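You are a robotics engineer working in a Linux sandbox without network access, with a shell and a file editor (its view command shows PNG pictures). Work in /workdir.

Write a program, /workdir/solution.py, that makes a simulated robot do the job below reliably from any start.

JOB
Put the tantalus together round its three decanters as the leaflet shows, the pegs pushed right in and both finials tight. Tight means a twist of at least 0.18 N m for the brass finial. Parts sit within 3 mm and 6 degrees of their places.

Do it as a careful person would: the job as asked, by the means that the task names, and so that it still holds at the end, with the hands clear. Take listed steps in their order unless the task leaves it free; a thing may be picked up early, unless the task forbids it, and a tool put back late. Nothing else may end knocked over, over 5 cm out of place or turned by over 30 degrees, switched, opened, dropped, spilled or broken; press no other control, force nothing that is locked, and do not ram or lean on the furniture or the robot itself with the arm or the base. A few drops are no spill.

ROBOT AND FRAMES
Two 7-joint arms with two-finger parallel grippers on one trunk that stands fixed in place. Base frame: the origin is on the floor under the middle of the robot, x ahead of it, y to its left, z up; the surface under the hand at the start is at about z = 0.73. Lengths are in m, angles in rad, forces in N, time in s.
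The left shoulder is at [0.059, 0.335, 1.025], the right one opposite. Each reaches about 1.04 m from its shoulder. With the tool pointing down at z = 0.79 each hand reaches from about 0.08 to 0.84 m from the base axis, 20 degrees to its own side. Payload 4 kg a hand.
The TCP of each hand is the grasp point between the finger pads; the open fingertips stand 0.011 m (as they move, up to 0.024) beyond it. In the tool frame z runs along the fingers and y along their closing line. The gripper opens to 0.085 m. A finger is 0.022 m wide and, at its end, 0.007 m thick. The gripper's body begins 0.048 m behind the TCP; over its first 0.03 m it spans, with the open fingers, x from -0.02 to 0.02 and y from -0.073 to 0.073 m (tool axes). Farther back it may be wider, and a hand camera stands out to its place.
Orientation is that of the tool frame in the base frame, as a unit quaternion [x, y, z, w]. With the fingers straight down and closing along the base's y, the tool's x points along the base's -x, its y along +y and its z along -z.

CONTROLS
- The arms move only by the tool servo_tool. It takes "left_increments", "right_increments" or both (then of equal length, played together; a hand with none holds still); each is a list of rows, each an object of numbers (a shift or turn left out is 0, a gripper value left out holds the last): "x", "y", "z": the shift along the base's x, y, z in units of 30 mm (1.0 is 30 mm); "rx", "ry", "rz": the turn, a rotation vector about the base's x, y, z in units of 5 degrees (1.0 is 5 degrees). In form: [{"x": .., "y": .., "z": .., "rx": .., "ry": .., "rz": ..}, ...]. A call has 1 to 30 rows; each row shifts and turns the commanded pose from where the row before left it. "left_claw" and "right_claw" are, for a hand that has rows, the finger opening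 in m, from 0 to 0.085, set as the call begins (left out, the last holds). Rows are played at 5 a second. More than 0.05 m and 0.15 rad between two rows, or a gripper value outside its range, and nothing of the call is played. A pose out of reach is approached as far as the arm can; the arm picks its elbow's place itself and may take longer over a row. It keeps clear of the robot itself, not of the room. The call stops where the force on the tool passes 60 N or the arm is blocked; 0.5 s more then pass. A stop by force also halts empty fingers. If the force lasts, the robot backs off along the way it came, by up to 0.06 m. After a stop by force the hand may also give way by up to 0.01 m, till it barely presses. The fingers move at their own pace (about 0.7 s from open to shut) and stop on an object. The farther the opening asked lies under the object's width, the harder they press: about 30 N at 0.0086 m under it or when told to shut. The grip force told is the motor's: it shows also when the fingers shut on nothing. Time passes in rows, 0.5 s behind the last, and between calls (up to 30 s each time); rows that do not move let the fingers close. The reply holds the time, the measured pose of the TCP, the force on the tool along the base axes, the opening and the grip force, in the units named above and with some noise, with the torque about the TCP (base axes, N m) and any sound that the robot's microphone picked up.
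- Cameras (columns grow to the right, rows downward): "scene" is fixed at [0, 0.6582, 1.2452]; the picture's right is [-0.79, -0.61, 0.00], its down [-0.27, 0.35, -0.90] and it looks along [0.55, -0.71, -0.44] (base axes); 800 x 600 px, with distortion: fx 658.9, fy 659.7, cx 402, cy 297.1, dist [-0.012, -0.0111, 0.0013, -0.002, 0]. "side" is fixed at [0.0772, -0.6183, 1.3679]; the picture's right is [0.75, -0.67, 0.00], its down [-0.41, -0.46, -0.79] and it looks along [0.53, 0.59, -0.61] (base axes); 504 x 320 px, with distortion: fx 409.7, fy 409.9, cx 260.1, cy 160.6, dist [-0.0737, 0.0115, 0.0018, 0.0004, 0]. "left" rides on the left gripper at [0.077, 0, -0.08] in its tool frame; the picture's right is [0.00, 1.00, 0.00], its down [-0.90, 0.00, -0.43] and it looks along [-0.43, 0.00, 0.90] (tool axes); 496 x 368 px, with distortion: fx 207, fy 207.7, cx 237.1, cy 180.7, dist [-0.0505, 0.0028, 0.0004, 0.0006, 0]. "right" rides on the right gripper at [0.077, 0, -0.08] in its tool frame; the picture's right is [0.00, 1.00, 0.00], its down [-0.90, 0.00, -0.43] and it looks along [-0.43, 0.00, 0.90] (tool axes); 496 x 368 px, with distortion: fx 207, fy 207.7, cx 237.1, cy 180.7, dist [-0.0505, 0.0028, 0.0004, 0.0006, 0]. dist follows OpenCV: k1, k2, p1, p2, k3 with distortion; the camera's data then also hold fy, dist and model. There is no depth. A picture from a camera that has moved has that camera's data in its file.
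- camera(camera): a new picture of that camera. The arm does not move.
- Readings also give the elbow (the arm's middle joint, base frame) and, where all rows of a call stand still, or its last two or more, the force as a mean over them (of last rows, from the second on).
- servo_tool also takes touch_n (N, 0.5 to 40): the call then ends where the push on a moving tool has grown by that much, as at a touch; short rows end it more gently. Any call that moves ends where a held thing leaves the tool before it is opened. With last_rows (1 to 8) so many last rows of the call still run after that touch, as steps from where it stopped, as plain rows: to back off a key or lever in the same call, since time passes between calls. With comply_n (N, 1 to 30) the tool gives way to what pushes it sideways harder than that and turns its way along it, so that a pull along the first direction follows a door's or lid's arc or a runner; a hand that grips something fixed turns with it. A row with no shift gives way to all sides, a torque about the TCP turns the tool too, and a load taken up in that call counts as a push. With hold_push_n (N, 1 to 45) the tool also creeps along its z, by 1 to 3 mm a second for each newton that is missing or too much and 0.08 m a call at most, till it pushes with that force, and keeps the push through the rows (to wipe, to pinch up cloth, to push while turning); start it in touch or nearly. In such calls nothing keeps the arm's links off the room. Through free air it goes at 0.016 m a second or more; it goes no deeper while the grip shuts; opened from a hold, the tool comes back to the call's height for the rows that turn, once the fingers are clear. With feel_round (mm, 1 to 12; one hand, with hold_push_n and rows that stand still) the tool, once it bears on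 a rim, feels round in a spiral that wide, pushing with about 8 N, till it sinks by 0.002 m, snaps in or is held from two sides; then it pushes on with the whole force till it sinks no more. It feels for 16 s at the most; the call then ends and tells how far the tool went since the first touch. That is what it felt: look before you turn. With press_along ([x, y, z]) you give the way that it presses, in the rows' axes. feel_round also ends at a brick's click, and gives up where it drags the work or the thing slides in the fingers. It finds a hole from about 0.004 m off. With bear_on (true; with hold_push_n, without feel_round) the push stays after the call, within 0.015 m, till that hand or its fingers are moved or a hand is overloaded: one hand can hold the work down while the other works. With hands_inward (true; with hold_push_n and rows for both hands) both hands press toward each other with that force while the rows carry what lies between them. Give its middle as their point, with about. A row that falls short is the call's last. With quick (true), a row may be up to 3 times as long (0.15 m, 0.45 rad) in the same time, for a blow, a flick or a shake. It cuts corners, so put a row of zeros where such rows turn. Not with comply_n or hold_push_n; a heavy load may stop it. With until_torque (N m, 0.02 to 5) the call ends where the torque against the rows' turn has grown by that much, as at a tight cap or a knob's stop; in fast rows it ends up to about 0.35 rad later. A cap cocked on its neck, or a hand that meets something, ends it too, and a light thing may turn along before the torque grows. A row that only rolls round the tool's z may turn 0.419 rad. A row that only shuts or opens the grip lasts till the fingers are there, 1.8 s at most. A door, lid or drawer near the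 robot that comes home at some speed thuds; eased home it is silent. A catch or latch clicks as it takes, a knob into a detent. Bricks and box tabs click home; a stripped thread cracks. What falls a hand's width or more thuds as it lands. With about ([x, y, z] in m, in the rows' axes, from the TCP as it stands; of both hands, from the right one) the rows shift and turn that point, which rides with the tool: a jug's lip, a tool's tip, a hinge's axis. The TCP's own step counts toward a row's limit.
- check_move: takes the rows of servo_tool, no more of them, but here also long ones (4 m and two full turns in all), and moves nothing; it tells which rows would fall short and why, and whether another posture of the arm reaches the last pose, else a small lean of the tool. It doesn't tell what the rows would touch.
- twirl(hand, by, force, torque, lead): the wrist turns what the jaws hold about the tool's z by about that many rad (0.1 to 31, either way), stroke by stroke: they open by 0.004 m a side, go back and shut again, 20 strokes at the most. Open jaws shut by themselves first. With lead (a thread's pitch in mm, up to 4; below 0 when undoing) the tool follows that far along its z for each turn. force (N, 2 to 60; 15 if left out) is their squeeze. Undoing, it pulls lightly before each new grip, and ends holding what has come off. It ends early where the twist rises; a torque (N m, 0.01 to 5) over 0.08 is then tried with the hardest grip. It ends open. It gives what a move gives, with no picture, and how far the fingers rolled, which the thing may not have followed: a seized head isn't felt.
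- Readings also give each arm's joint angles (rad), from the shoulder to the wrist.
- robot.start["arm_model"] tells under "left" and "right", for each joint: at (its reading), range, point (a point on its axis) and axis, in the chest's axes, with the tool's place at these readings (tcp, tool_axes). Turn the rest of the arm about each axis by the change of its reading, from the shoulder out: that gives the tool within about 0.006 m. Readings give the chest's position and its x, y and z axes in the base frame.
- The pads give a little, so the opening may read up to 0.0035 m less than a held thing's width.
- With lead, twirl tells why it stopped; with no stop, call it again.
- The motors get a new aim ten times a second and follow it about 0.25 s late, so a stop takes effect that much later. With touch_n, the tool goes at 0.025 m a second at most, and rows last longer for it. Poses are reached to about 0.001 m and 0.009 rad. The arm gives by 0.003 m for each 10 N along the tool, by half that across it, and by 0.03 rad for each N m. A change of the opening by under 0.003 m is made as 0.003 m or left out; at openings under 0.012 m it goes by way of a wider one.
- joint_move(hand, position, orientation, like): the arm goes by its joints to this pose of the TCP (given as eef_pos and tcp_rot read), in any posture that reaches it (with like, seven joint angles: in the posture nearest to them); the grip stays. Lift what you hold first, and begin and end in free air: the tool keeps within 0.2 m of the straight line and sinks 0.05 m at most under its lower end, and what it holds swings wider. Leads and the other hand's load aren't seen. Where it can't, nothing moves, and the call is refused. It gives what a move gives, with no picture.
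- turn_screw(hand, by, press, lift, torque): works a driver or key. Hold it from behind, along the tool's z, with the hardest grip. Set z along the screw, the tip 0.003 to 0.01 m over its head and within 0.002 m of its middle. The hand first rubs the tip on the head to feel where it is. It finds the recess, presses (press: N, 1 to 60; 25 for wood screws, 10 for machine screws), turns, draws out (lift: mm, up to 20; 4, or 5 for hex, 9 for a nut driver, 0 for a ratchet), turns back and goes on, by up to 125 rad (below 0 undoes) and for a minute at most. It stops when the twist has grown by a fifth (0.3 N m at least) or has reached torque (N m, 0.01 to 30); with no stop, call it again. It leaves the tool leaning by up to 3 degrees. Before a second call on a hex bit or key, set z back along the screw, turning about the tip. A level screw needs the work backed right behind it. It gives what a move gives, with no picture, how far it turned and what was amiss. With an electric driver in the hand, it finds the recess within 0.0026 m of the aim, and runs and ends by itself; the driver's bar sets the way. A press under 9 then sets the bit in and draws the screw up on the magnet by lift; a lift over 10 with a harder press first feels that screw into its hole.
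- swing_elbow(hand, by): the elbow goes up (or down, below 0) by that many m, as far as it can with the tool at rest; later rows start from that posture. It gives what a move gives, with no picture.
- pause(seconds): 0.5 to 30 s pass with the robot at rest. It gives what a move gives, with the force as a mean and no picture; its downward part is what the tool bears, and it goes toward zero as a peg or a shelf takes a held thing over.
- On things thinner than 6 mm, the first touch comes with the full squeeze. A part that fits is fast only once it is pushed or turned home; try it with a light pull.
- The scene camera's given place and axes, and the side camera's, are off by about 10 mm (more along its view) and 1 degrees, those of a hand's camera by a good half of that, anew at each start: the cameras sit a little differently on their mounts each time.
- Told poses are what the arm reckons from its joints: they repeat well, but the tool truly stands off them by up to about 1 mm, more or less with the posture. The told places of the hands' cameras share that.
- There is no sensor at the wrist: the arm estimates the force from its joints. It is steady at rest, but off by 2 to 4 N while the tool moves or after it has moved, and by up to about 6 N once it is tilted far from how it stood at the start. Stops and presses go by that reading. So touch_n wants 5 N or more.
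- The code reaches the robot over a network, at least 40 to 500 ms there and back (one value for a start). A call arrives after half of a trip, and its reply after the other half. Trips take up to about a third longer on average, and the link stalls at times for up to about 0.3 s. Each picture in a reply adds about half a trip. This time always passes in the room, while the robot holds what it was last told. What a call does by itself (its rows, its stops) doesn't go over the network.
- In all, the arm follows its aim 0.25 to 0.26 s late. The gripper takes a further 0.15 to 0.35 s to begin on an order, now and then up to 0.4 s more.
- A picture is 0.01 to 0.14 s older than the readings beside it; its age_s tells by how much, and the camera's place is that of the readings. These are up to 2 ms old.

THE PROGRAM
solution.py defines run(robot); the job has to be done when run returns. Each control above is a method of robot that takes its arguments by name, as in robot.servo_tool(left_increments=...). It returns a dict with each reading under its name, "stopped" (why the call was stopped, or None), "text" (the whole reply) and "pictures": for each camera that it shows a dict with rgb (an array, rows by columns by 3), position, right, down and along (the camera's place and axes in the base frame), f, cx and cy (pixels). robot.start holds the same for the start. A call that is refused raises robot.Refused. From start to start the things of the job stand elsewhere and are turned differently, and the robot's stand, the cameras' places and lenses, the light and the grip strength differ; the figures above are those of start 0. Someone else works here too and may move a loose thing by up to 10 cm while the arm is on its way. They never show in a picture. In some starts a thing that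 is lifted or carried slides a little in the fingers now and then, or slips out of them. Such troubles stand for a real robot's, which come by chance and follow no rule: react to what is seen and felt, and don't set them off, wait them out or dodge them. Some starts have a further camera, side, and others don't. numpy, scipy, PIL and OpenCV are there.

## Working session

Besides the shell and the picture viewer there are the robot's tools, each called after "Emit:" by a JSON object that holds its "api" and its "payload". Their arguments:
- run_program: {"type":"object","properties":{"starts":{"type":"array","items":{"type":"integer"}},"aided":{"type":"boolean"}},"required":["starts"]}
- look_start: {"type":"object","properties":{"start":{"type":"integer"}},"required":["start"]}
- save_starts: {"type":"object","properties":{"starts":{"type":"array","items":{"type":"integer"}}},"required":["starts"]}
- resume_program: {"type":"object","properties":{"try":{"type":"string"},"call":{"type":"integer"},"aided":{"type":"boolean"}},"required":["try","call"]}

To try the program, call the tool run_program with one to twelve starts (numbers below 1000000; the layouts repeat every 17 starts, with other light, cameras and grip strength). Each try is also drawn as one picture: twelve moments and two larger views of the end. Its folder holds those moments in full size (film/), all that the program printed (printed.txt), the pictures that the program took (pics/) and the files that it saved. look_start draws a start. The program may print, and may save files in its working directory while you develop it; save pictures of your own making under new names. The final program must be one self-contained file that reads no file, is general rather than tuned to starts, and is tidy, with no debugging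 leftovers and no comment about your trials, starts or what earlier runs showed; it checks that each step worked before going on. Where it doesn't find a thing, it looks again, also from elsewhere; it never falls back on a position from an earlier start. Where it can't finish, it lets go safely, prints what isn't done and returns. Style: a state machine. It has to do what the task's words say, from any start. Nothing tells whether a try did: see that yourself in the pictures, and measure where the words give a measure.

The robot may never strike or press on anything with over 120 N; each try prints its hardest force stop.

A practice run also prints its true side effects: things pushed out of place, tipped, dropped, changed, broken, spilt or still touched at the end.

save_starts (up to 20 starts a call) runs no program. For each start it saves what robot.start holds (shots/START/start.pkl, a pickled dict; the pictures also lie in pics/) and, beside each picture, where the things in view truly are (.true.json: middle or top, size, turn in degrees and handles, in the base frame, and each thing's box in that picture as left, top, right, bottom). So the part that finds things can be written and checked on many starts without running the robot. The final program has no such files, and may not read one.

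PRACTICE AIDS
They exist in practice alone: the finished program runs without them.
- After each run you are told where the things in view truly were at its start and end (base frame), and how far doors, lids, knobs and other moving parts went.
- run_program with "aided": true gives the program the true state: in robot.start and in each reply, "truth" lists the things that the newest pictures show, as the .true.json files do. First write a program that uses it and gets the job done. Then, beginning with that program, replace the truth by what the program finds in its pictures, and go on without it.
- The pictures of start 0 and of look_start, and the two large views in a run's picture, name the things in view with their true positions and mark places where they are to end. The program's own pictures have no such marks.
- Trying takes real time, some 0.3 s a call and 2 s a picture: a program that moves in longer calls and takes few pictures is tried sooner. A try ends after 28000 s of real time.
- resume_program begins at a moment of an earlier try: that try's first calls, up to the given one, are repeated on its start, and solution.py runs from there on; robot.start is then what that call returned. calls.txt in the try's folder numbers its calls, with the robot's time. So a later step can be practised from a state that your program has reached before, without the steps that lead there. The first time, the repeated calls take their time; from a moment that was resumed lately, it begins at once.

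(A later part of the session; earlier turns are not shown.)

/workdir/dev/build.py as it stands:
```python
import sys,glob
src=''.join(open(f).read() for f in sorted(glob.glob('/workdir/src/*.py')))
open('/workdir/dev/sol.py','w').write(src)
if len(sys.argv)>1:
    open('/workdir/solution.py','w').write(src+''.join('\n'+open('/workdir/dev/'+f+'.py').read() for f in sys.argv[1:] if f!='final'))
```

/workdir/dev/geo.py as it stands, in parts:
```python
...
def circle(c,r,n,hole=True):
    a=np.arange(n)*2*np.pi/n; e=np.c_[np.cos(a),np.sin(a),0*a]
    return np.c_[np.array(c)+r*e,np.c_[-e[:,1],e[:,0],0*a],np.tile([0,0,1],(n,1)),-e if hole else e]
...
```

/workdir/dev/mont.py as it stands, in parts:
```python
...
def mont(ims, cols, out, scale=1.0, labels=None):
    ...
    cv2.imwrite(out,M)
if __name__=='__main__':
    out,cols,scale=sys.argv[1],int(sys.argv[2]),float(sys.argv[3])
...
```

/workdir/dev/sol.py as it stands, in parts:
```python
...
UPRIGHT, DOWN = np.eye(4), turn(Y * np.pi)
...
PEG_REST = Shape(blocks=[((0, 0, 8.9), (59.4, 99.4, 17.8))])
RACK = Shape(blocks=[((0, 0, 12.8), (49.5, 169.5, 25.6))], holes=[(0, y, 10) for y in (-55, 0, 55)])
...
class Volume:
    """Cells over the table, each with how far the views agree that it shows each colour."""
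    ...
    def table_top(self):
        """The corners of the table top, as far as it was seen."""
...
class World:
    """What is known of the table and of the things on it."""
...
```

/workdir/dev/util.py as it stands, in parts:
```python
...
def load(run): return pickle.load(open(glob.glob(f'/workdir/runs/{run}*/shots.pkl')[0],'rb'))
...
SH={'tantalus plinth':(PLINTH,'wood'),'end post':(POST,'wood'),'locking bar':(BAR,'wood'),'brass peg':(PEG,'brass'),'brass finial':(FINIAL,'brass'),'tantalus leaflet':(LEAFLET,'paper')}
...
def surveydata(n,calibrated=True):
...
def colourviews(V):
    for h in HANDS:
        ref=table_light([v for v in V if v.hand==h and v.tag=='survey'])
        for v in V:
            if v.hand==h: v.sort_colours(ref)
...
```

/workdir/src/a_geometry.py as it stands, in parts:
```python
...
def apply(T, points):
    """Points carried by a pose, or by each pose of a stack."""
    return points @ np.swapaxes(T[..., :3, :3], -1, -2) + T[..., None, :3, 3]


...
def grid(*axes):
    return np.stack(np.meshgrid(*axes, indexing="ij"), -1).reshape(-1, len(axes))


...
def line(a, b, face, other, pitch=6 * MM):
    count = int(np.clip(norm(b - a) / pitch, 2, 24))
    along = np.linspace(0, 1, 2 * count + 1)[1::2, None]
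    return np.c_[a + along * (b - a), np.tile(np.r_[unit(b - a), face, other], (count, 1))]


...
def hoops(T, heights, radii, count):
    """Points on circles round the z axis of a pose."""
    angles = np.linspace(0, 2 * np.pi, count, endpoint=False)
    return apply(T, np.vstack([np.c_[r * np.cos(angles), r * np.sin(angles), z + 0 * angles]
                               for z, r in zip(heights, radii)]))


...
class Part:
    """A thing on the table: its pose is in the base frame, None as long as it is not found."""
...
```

```bash
cd /workdir && for f in x9 x10 x11 x12 x13; do echo "### $f"; cat dev/$f.py; done; ls runs; cat shots/0/pics/000_scene.true.json | head -c 3000
```

```text
### x9
def run(robot):
    b=B(robot)
    try: go(b)
    finally: b.save()
def plinth(b):
    P=[t for t in b.last['truth'] if t['name']=='end post']; P.sort(key=lambda t:-t['centre'][1])
    t=b.truth('tantalus plinth',None,False); d=np.array(P[1]['centre'])-P[0]['centre']
    yaw=0.5*(np.arctan2(d[1],d[0])+t['yaw']*D)
    return np.r_[t['centre'][:2],0.73],Rz(yaw)
def rel(b,name,near):
    PL,RP=plinth(b); t=b.truth(name,near); print(' REL',np.round(RP.T@(t['centre']-PL)*1e3,1),t['yaw'],t['tilt'],PL[:2])
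def go(b):
    pl,Rl=b.pose('left'); pr,Rr=b.pose('right'); Rl=Ry(-20*D)@DOWN; pr=np.array([0.610,0.057,0.757]); pl[1]=0.0706
    e=np.array([1.,0,0]); pl=pl-e*0.0128
    for d in (0,0,0.003,0.006,0.009,0.012,0.015,0.018):
        b.both({'left':(pl+e*d,Rl),'right':(pr,Rr)}); rel(b,'brass peg',pl)
        if b.last['left_force'][0]<-32: break
    b.shot('left')
    for i in range(3):
        f=-b.last['left_force'][0]
        if f<3: break
        b.both({'left':(b.pose('left')[0]-e*f*0.0005,Rl),'right':(b.pose('right')[0]+e*f*0.0008,Rr)}); rel(b,'brass peg',pl)
    b.shot('left')
    h='left'; b.hold(h,4,claw=0.03); p,R=b.pose(h); b.move(h,p-e*0.025,R); b.shot(h); b.move(h,p-e*0.025+UP*0.25,R); rel(b,'brass peg',pl)
    h='right'; p,R=b.pose(h); b.move(h,p+e*0.02,R); b.move(h,p+e*0.02+UP*0.23,R); b.move(h,[0.6,-0.2,1.0],Rz(-100*D)@DOWN); b.move(h,[0.45,-0.35,1.0],DOWN); rel(b,'brass peg',pl)
### x10
def run(robot):
    b=B(robot)
    try: go(b)
    finally: b.save()
def plinth(b):
    P=[t for t in b.last['truth'] if t['name']=='end post']; P.sort(key=lambda t:-t['centre'][1])
    t=b.truth('tantalus plinth',None,False); d=np.array(P[1]['centre'])-P[0]['centre']
    yaw=0.5*(np.arctan2(d[1],d[0])+t['yaw']*D)
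    return np.r_[t['centre'][:2],0.73],Rz(yaw)
def rel(b,name,near=None):
    PL,RP=plinth(b); t=b.truth(name,near); print(' REL',name,np.round(RP.T@(t['centre']-PL)*1e3,1),t['yaw'],t['tilt'],PL[:2])
def mv(b,*a,**k):
    b.move(*a,**k)
    if b.last['stopped']: raise SystemExit
def go(b):
    h='left'; R=Rz(90*D)@DOWN
    mv(b,h,[0.5,0.135,1.0],R,claw=0.0); mv(b,h,[0.5,0.135,0.84],R); b.shot(h,'gap'); mv(b,h,[0.5,0.135,1.0],R)
    c=np.array(b.truth('red decanter')['centre']); g=np.r_[c[:2],0.867]
    mv(b,h,g+UP*0.12,R,claw=0.05); b.shot(h,'dec'); mv(b,h,g+UP*0.04,R); b.shot(h,'dec'); b.fine(h,g,R); b.shot(h,'dec0'); b.hold(h,5,claw=0.0,tag='shut'); b.shot(h,'dec in')
    mv(b,h,g+UP*0.05,R,still=3,tag='up'); b.shot(h,'dec in'); b.truth('red decanter',None,True)
    PL,RP=plinth(b); t=PL+RP@[-0.072,0,0.157]
    mv(b,h,[0.44,t[1],0.917],R); b.shot(h,'dec in'); mv(b,h,t+UP*0.03,R); b.fine(h,t+UP*0.022,R); b.shot(h,'dec over'); rel(b,'red decanter')
    b.move(h,t-UP*0.004,R,touch_n=7,step=0.003,tag='seat'); rel(b,'red decanter'); b.hold(h,4,claw=0.045); b.shot(h,'dec seated'); mv(b,h,t+UP*0.11,R); b.shot(h,'dec seated'); rel(b,'red decanter')
    c=np.array(b.truth('green stopper')['centre']); g=np.r_[c[:2],0.778]; R=Rz(180*D)@DOWN
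    mv(b,h,g+UP*0.22,R,claw=0.05); b.shot(h,'st'); mv(b,h,g+UP*0.05,R); b.shot(h,'st'); b.fine(h,g,R); b.hold(h,5,claw=0.0,tag='shut'); b.shot(h,'st in')
    mv(b,h,g+UP*0.25,R); R=Rz(90*D)@DOWN
    c=np.array(b.truth('red decanter')['centre']); t=np.r_[c[:2],0.778+0.155-0.016]
    mv(b,h,[0.46,t[1],1.028],R); mv(b,h,t+UP*0.05,R); b.fine(h,t+UP*0.022,R); b.shot(h,'st over'); rel(b,'green stopper')
    b.move(h,t-UP*0.006,R,touch_n=8,step=0.003,tag='seat'); rel(b,'green stopper'); b.hold(h,4,claw=0.045); b.shot(h,'st seated'); mv(b,h,t+UP*0.09,R); b.shot(h,'st seated'); rel(b,'green stopper')
    mv(b,h,[0.4,0.35,1.03],DOWN)
    h='right'; R=Rz(-90*D)@DOWN; c=np.array(b.truth('locking bar',None,True)['centre']); g=np.r_[c[:2],0.79]
    mv(b,h,g+UP*0.2,R,claw=0.04); b.shot(h,'bar'); mv(b,h,g+UP*0.06,R); b.shot(h,'bar'); b.fine(h,g,R); b.hold(h,5,claw=0.0); b.shot(h,'bar in')
    mv(b,h,g+UP*0.235,R); PL,RP=plinth(b); t=PL+UP*(0.197+0.06)
    mv(b,h,t+UP*0.038,R); b.fine(h,t+UP*0.028,R); b.shot(h,'bar over'); b.shot('scene'); rel(b,'locking bar')
    b.move(h,t-UP*0.004,R,touch_n=7,step=0.003,tag='seat'); rel(b,'locking bar'); b.shot(h,'bar seated')
### x11
def run(robot):
    b=B(robot)
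    try: go(b)
    finally: b.save()
def plinth(b):
    P=[t for t in b.last['truth'] if t['name']=='end post']; P.sort(key=lambda t:-t['centre'][1])
    t=b.truth('tantalus plinth',None,False); d=np.array(P[1]['centre'])-P[0]['centre']
    yaw=0.5*(np.arctan2(d[1],d[0])+t['yaw']*D)
    return np.r_[t['centre'][:2],0.73],Rz(yaw)
def rel(b,name,near=None):
    PL,RP=plinth(b); t=b.truth(name,near); print(' REL',np.round(RP.T@(t['centre']-PL)*1e3,1),t['yaw'],t['tilt'])
def mv(b,*a,**k):
    b.move(*a,**k)
    if b.last['stopped']: raise SystemExit
def go(b):
    h='left'; p,R=b.pose(h)
    for i in range(8):
        b.last=b.r.servo_tool(left_increments=[dict(z=-0.002/0.03)]*2+[dict(x=0.0)]*2)
        print(round((b.pose(h)[0][2]-p[2])*1e3,1),b.last['left_force'],[v for k,v in b.last.items() if 'sound' in k or 'heard' in k],end=''); rel(b,'green stopper')
        if b.last['left_force'][2]>20: break
    b.last=b.r.servo_tool(left_increments=[dict(z=b.last['left_force'][2]*0.0002/0.03)]+[dict(x=0.0)]*2)
    b.hold(h,4,claw=0.045); b.shot(h,'st seated'); mv(b,h,p+UP*0.08,R); b.shot(h,'st seated'); rel(b,'green stopper')
    mv(b,h,[0.4,0.35,1.03],DOWN)
    h='right'; R=Rz(-90*D)@DOWN; c=np.array(b.truth('locking bar')['centre']); g=np.r_[c[:2],0.79]
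    mv(b,h,g+UP*0.2,R,claw=0.04); mv(b,h,g+UP*0.06,R); b.fine(h,g,R); b.hold(h,5,claw=0.0)
    mv(b,h,g+UP*0.235,R); PL,RP=plinth(b); t=PL+UP*(0.197+0.06)
    mv(b,h,t+UP*0.038,R); b.fine(h,t+UP*0.028,R)
    b.move(h,t-UP*0.004,R,touch_n=7,step=0.003,tag='seat'); rel(b,'locking bar'); b.hold(h,4,claw=0.04); mv(b,h,t+UP*0.05,R); b.shot(h,'bar seated'); rel(b,'locking bar')
    R=Rz(-90*D)@DOWN; c=np.array(b.truth('brass finial',np.array([0.45,-0.3]))['centre']); g=np.r_[c[:2],0.7545]
    mv(b,h,[0.45,-0.3,1.03],R,claw=0.045); mv(b,h,g+UP*0.05,R); b.shot(h,'fin'); b.fine(h,g,R); b.hold(h,5,claw=0.0); b.shot(h,'fin in'); mv(b,h,g+UP*0.25,R)
    P=b.truth('end post',np.array([0.55,-0.2])); t=np.r_[P['centre'][:2],0.7545+0.2105]
    mv(b,h,t+UP*0.035,R); b.fine(h,t+UP*0.014,R); b.shot(h,'fin over'); b.shot('scene')
    b.move(h,t-UP*0.002,R,touch_n=6,step=0.002,tag='seat'); rel(b,'brass finial',t)
### x12
def run(robot):
    b=B(robot)
    try: go(b)
    finally: b.save()
def plinth(b):
    P=[t for t in b.last['truth'] if t['name']=='end post']; P.sort(key=lambda t:-t['centre'][1])
    t=b.truth('tantalus plinth',None,False); d=np.array(P[1]['centre'])-P[0]['centre']
    yaw=0.5*(np.arctan2(d[1],d[0])+t['yaw']*D)
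    return np.r_[t['centre'][:2],0.73],Rz(yaw)
def rel(b,name,near=None):
    PL,RP=plinth(b); t=b.truth(name,near); print(' REL',np.round(RP.T@(t['centre']-PL)*1e3,1),t['yaw'],t['tilt'])
def mv(b,*a,**k):
    b.move(*a,**k)
    if b.last['stopped']: raise SystemExit
def go(b):
    h='right'; t=b.pose(h)[0]; print(b.last['right_joint angles'])
    for i in range(2):
        b.last=b.r.twirl(hand=h,by=12.0,force=15,torque=0.25,lead=1.0)
        ex={k:v for k,v in b.last.items() if k not in KNOWN and not k.startswith(('left_','right_')) and 'left joints' not in k}
        print(b.last['time'],np.round((b.pose(h)[0]-t)*1e3,1),b.last['right_force'],b.last['right_width'],b.last['stopped'],ex); rel(b,'brass finial',t)
    b.hold(h,5,claw=0.0,tag='shut')
    for i in range(2):
        b.last=b.r.servo_tool(right_increments=[dict(rz=-0.3)]*6+[dict(x=0.0)]*3,until_torque=0.2); b.note(h); rel(b,'brass finial',t)
        if b.last['stopped']: break
    b.hold(h,5,claw=0.04)
### x13
def run(robot):
    b=B(robot)
    try: go(b)
    finally: b.save()
def plinth(b):
    P=[t for t in b.last['truth'] if t['name']=='end post']; P.sort(key=lambda t:-t['centre'][1])
    t=b.truth('tantalus plinth',None,False); d=np.array(P[1]['centre'])-P[0]['centre']
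    yaw=0.5*(np.arctan2(d[1],d[0])+t['yaw']*D)
    return np.r_[t['centre'][:2],0.73],Rz(yaw)
def rel(b,name,near=None):
    PL,RP=plinth(b); t=b.truth(name,near); print(' REL',np.round(RP.T@(t['centre']-PL)*1e3,1),t['yaw'],t['tilt'])
def mv(b,*a,**k):
    b.move(*a,**k)
    if b.last['stopped']: raise SystemExit
def step(b,T,C,n=3):
    a={}
    for h,(p,R) in T.items():
        p0,R0=b.pose(h); d=np.r_[(np.array(p)-p0),Rot.from_matrix(R@R0.T).as_rotvec()]; C[h]=C[h]+d
        a[h+'_increments']=[dict(zip(('x','y','z','rx','ry','rz'),map(float,np.r_[d[:3]/0.03,d[3:]/(5*D)]/n)))]*n+[dict(x=0.0)]*2
    b.last=b.r.servo_tool(**a)
    ex={k:v for k,v in b.last.items() if k not in KNOWN and not k.startswith(('left_','right_')) and 'joints allow' not in k}
    print(*[f"{np.round((b.pose(h)[0]-T[h][0])*1e3,1)}{b.last[h+'_force']}" for h in T],'D',round((b.pose('right')[0]-b.pose('left')[0])[0]*1e3,1),b.last['stopped'] or '',ex or '',end='')
def go(b):
    h='right'; PL,RP=plinth(b); Y=RP@Rz(90*D); e=Y[:,0]
    Rr=Y@Rx(35*D)@Rz(-165*D)@DOWN
    if (Rr[:,1]*np.sign(-Rr[2,1]))@e<0: Rr=Y@Rx(35*D)@Rz(-195*D)@DOWN
    pr=PL+RP@[-0.128,0.0475+0.0135,0.016]-Rr[:,2]*0.021
    mv(b,h,[0.6,-0.15,1.0],Rz(-100*D)@DOWN,claw=0.0); mv(b,h,pr+e*0.02+UP*0.22,Rr); mv(b,h,pr+e*0.02,Rr); b.fine(h,pr,Rr)
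    h='left'; Rl=Y@Ry(-20*D)@DOWN; pl=PL+RP@[-0.128,-0.068-0.0185-0.002,0.0368]
    mv(b,h,pl-e*0.02+UP*0.22,Rl,claw=0.0); mv(b,h,pl-e*0.02,Rl); b.fine(h,pl,Rl); b.shot(h,'push')
    C={'left':np.zeros(6),'right':np.zeros(6)}; p0={h:b.pose(h)[0] for h in C}
    for i in range(14):
        gap=(b.pose('right')[0]-b.pose('left')[0])@e-0.006
        step(b,{'left':(pl+e*((pr-pl)@e-gap),Rl),'right':(pr,Rr)},C); rel(b,'brass peg',pl)
        if b.last['left_force'][0]<-48 or b.last['stopped']: break
    b.shot('scene'); print(b.last['right_moment'],b.last['left_moment'])
    a={}
    for h in C:
        d=-C[h]; d[:3]+=b.pose(h)[0]-p0[h]
        a[h+'_increments']=[dict(zip(('x','y','z','rx','ry','rz'),map(float,np.r_[d[:3]/0.03,d[3:]/(5*D)]/6)))]*6+[dict(x=0.0)]*2
    b.last=b.r.servo_tool(**a); print(b.last['right_force'],b.last['left_force']); rel(b,'brass peg',pl)
002_start0
003_start0
004_start0
005_start0
006_start0
007_start0
008_start0
009_start0
010_start0
011_start0
012_start0
013_start0
014_start0
015_start0
016_start0
016_start5
017_start1
017_start10
017_start11
017_start12
017_start13
017_start2
017_start3
017_start4
017_start6
017_start7
017_start8
017_start9
018_start14
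018_start15
018_start16
018_start9
{"time_s": 0.0, "things": [{"name": "tantalus plinth", "centre": [0.528, -0.004, 0.747], "size": [0.304, 0.095, 0.034], "yaw": -93.0, "tilt": 0, "foot_top_z": [0.73, 0.764], "box": [292, 295, 476, 408]}, {"name": "green decanter", "centre": [0.776, 0.291, 0.797], "size": [0.058, 0.058, 0.135], "yaw": 141.0, "tilt": 0, "foot_top_z": [0.73, 0.865], "box": [87, 295, 144, 396]}, {"name": "green stopper", "centre": [0.478, 0.292, 0.756], "size": [0.03, 0.03, 0.052], "yaw": -23.0, "tilt": 0, "foot_top_z": [0.73, 0.782], "box": [248, 433, 275, 479]}, {"name": "red decanter", "centre": [0.447, 0.221, 0.797], "size": [0.058, 0.058, 0.135], "yaw": 5.0, "tilt": 0, "foot_top_z": [0.73, 0.865], "box": [298, 350, 351, 467]}, {"name": "red stopper", "centre": [0.435, 0.129, 0.756], "size": [0.03, 0.03, 0.052], "yaw": 125.0, "tilt": 0, "foot_top_z": [0.73, 0.782], "box": [371, 383, 395, 424]}, {"name": "blue decanter", "centre": [0.587, 0.226, 0.797], "size": [0.058, 0.058, 0.135], "yaw": 90.0, "tilt": 0, "foot_top_z": [0.73, 0.865], "box": [217, 317, 269, 425]}, {"name": "blue stopper", "centre": [0.38, 0.078, 0.756], "size": [0.03, 0.03, 0.052], "yaw": 15.0, "tilt": 0, "foot_top_z": [0.73, 0.782], "box": [430, 381, 453, 421]}, {"name": "locking bar", "centre": [0.679, -0.031, 0.759], "size": [0.292, 0.038, 0.058], "yaw": -90.0, "tilt": 0, "foot_top_z": [0.73, 0.788], "box": [256, 282, 394, 360]}, {"name": "end post", "centre": [0.481, -0.217, 0.753], "size": [0.026, 0.046, 0.211], "yaw": 81.0, "tilt": 90, "foot_top_z": [0.73, 0.776], "box": [445, 274, 546, 334]}, {"name": "brass peg", "centre": [0.385, 0.018, 0.746], "size": [0.015, 0.015, 0.088], "yaw": 90.0, "tilt": 90, "foot_top_z": [0.739, 0.754], "box": [436, 372, 493, 402]}, {"name": "end post",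 "centre": [0.597, -0.295, 0.753], "size": [0.026, 0.046, 0.211], "yaw": 86.0, "tilt": 90, "foot_top_z": [0.73, 0.776], "box": [416, 247, 510, 292]}, {"name": "brass peg", "centre": [0.385, -0.038, 0.746], "size": [0.015, 0.015, 0.088], "yaw": 90.0, "tilt": 90, "foot_top_z": [0.739, 0.754], "box": [458, 356, 514, 383]}, {"name": "brass finial", "centre": [0.336, -0.087, 0.743], "size": [0.026, 0.026, 0.026], "yaw": -168.0, "tilt": 0, "foot_top_z": [0.73, 0.756], "box": [522, 358, 542, 378]}, {"name": "brass finial", "centre": [0.397, -0.115, 0.743], "size": [0.026, 0.026, 0.026], "yaw": -85.0, "tilt": 0, "foot_top_z": [0.73, 0.756], "box": [495, 337, 513, 357]}]}
```

View /workdir/start0/pics/000_scene.png

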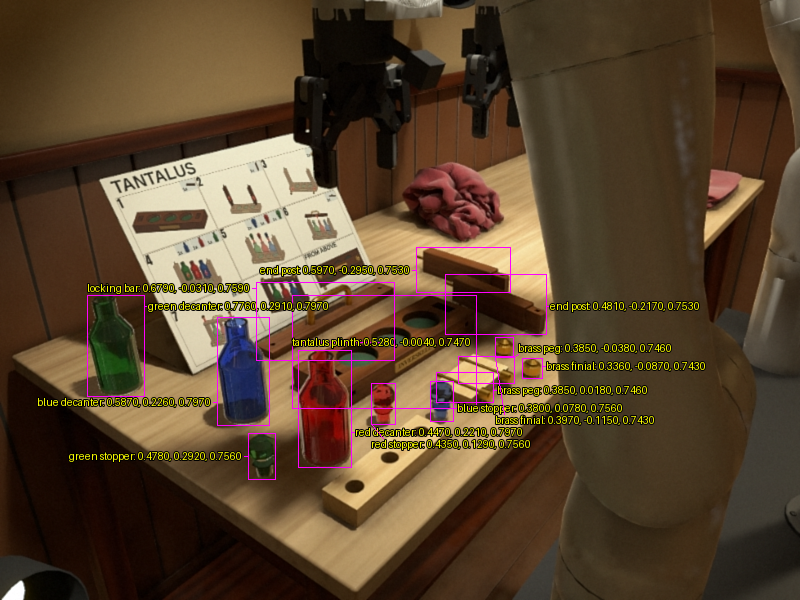

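```bash
cd /workdir/dev && cat mont.py && cat > maps.py <<'EOF'
from util import *
COL={'wood':(30,70,130),'brass':(0,200,230),'red':(0,0,255),'green':(0,170,0),'blue':(255,60,0),'paper':(200,200,200),'seam':(130,190,210),'pale':(130,190,210)}
def px(P,S=520): 
    P=np.asarray(P); return np.stack([(0.62-P[...,1])*S,(1.05-P[...,0])*S],-1)
def drawmap(parts,table=None,S=520,title='',extra=()):
    im=np.full((int(0.85*S),int(1.28*S),3),255,np.uint8)
    if table is not None: cv2.polylines(im,[px(table,S).astype(np.int32)],True,(0,0,0),1)
    for x in np.arange(0.2,1.05,0.1): cv2.line(im,(0,int((1.05-x)*S)),(im.shape[1],int((1.05-x)*S)),(235,235,235)); cv2.putText(im,f'{x:.1f}',(0,int((1.05-x)*S)),0,0.3,(0,0,0))
    for y in np.arange(-0.6,0.61,0.1): cv2.line(im,(int((0.62-y)*S),0),(int((0.62-y)*S),im.shape[0]),(235,235,235) if abs(y)>.01 else (180,180,180))
    for p in parts:
        if p.pose is None: continue
        for s in p.shape.solids:
            if s[6]>0: c=s[:3]+hoops(UPRIGHT,[-s[5],s[5]],[s[3]]*2,12)
            else: c=s[:3]+s[3:6]*grid(*[(-1,1)]*3)
            h=cv2.convexHull(px(apply(p.pose,c),S).astype(np.float32))[:,0]
            cv2.polylines(im,[np.round(h*8).astype(np.int32)],True,COL[p.colour],1,cv2.LINE_AA,3)
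    for sph,col in extra:
        for s in sph: cv2.circle(im,tuple(np.round(px(s[:3],S)).astype(int)),int(s[3]*S),col,1)
    cv2.putText(im,title,(30,15),0,0.5,(0,0,0))
    return im
if __name__=='__main__':
    import sol
    sol.DEBUG=lambda *a:0
    L={}
    for n in range(17):
        V,M,truth=surveydata(n,True); colourviews(V); w=World(); vol=Volume([v for v in V if v.tag=='survey']); 
        L[n]=([(p.name,p.pose) for p in truth],vol.table_top())
        print(n,len(truth),vol.table_top().min(0),vol.table_top().max(0))
    pickle.dump(L,open('layouts.pkl','wb'))
EOF
python3 maps.py
cat > t12.py <<'EOF'
from maps import *
L=pickle.load(open('layouts.pkl','rb'))
SH['peg rest']=(PEG_REST,'seam'); SH['rack']=(RACK,'seam')
ims=[]
for n in range(17):
    P=[]
    for name,pose in L[n][0]:
        p=Part(name,*SH[name]); p.pose=pose; P.append(p)
    ims.append(drawmap(P,L[n][1],500,str(n)))
mont(ims[:9],3,'../view/a.png'); mont(ims[9:],3,'../view/b.png')
EOF
python3 t12.py
```

```text
import sys, cv2, numpy as np
def mont(ims, cols, out, scale=1.0, labels=None):
    ims=[cv2.resize(i,None,fx=scale,fy=scale,interpolation=cv2.INTER_AREA if scale<1 else cv2.INTER_CUBIC) if scale!=1 else i.copy() for i in ims]
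    h=max(i.shape[0] for i in ims); w=max(i.shape[1] for i in ims)
    rows=(len(ims)+cols-1)//cols
    M=np.zeros((rows*h,cols*w,3),np.uint8)
    for k,i in enumerate(ims):
        if i.ndim==2: i=cv2.cvtColor(i,cv2.COLOR_GRAY2BGR)
        if labels: cv2.putText(i,str(labels[k]),(4,16),cv2.FONT_HERSHEY_SIMPLEX,0.5,(0,255,255),1)
        M[(k//cols)*h:(k//cols)*h+i.shape[0],(k%cols)*w:(k%cols)*w+i.shape[1]]=i
    cv2.imwrite(out,M)
if __name__=='__main__':
    out,cols,scale=sys.argv[1],int(sys.argv[2]),float(sys.argv[3])
    fs=sys.argv[4:]
    mont([cv2.imread(f) for f in fs],cols,out,scale,[f[-28:] for f in fs])
0 17 [ 0.29 -0.9 ] [0.98 0.34]
1 17 [ 0.44 -0.9 ] [1.13 0.29]
2 17 [ 0.34 -0.9 ] [1.03 0.19]
3 17 [ 0.29 -0.9 ] [0.99 0.3 ]
4 17 [ 0.44 -0.9 ] [1.12 0.34]
5 17 [ 0.44 -0.9 ] [1.12 0.29]
6 17 [ 0.44 -0.9 ] [1.12 0.29]
7 17 [ 0.28 -0.9 ] [1.03 0.54]
8 17 [ 0.39 -0.9 ] [1.09 0.29]
9 17 [ 0.29 -0.9 ] [0.99 0.38]
10 17 [ 0.37 -0.9 ] [1.08 0.38]
11 17 [ 0.39 -0.9 ] [1.08 0.29]
12 17 [ 0.24 -0.9 ] [0.93 0.25]
13 17 [ 0.39 -0.9 ] [1.08 0.4 ]
14 17 [ 0.29 -0.9 ] [0.98 0.4 ]
15 17 [ 0.32 -0.9 ] [1.03 0.19]
16 17 [ 0.38 -0.9 ] [1.08 0.29]
```

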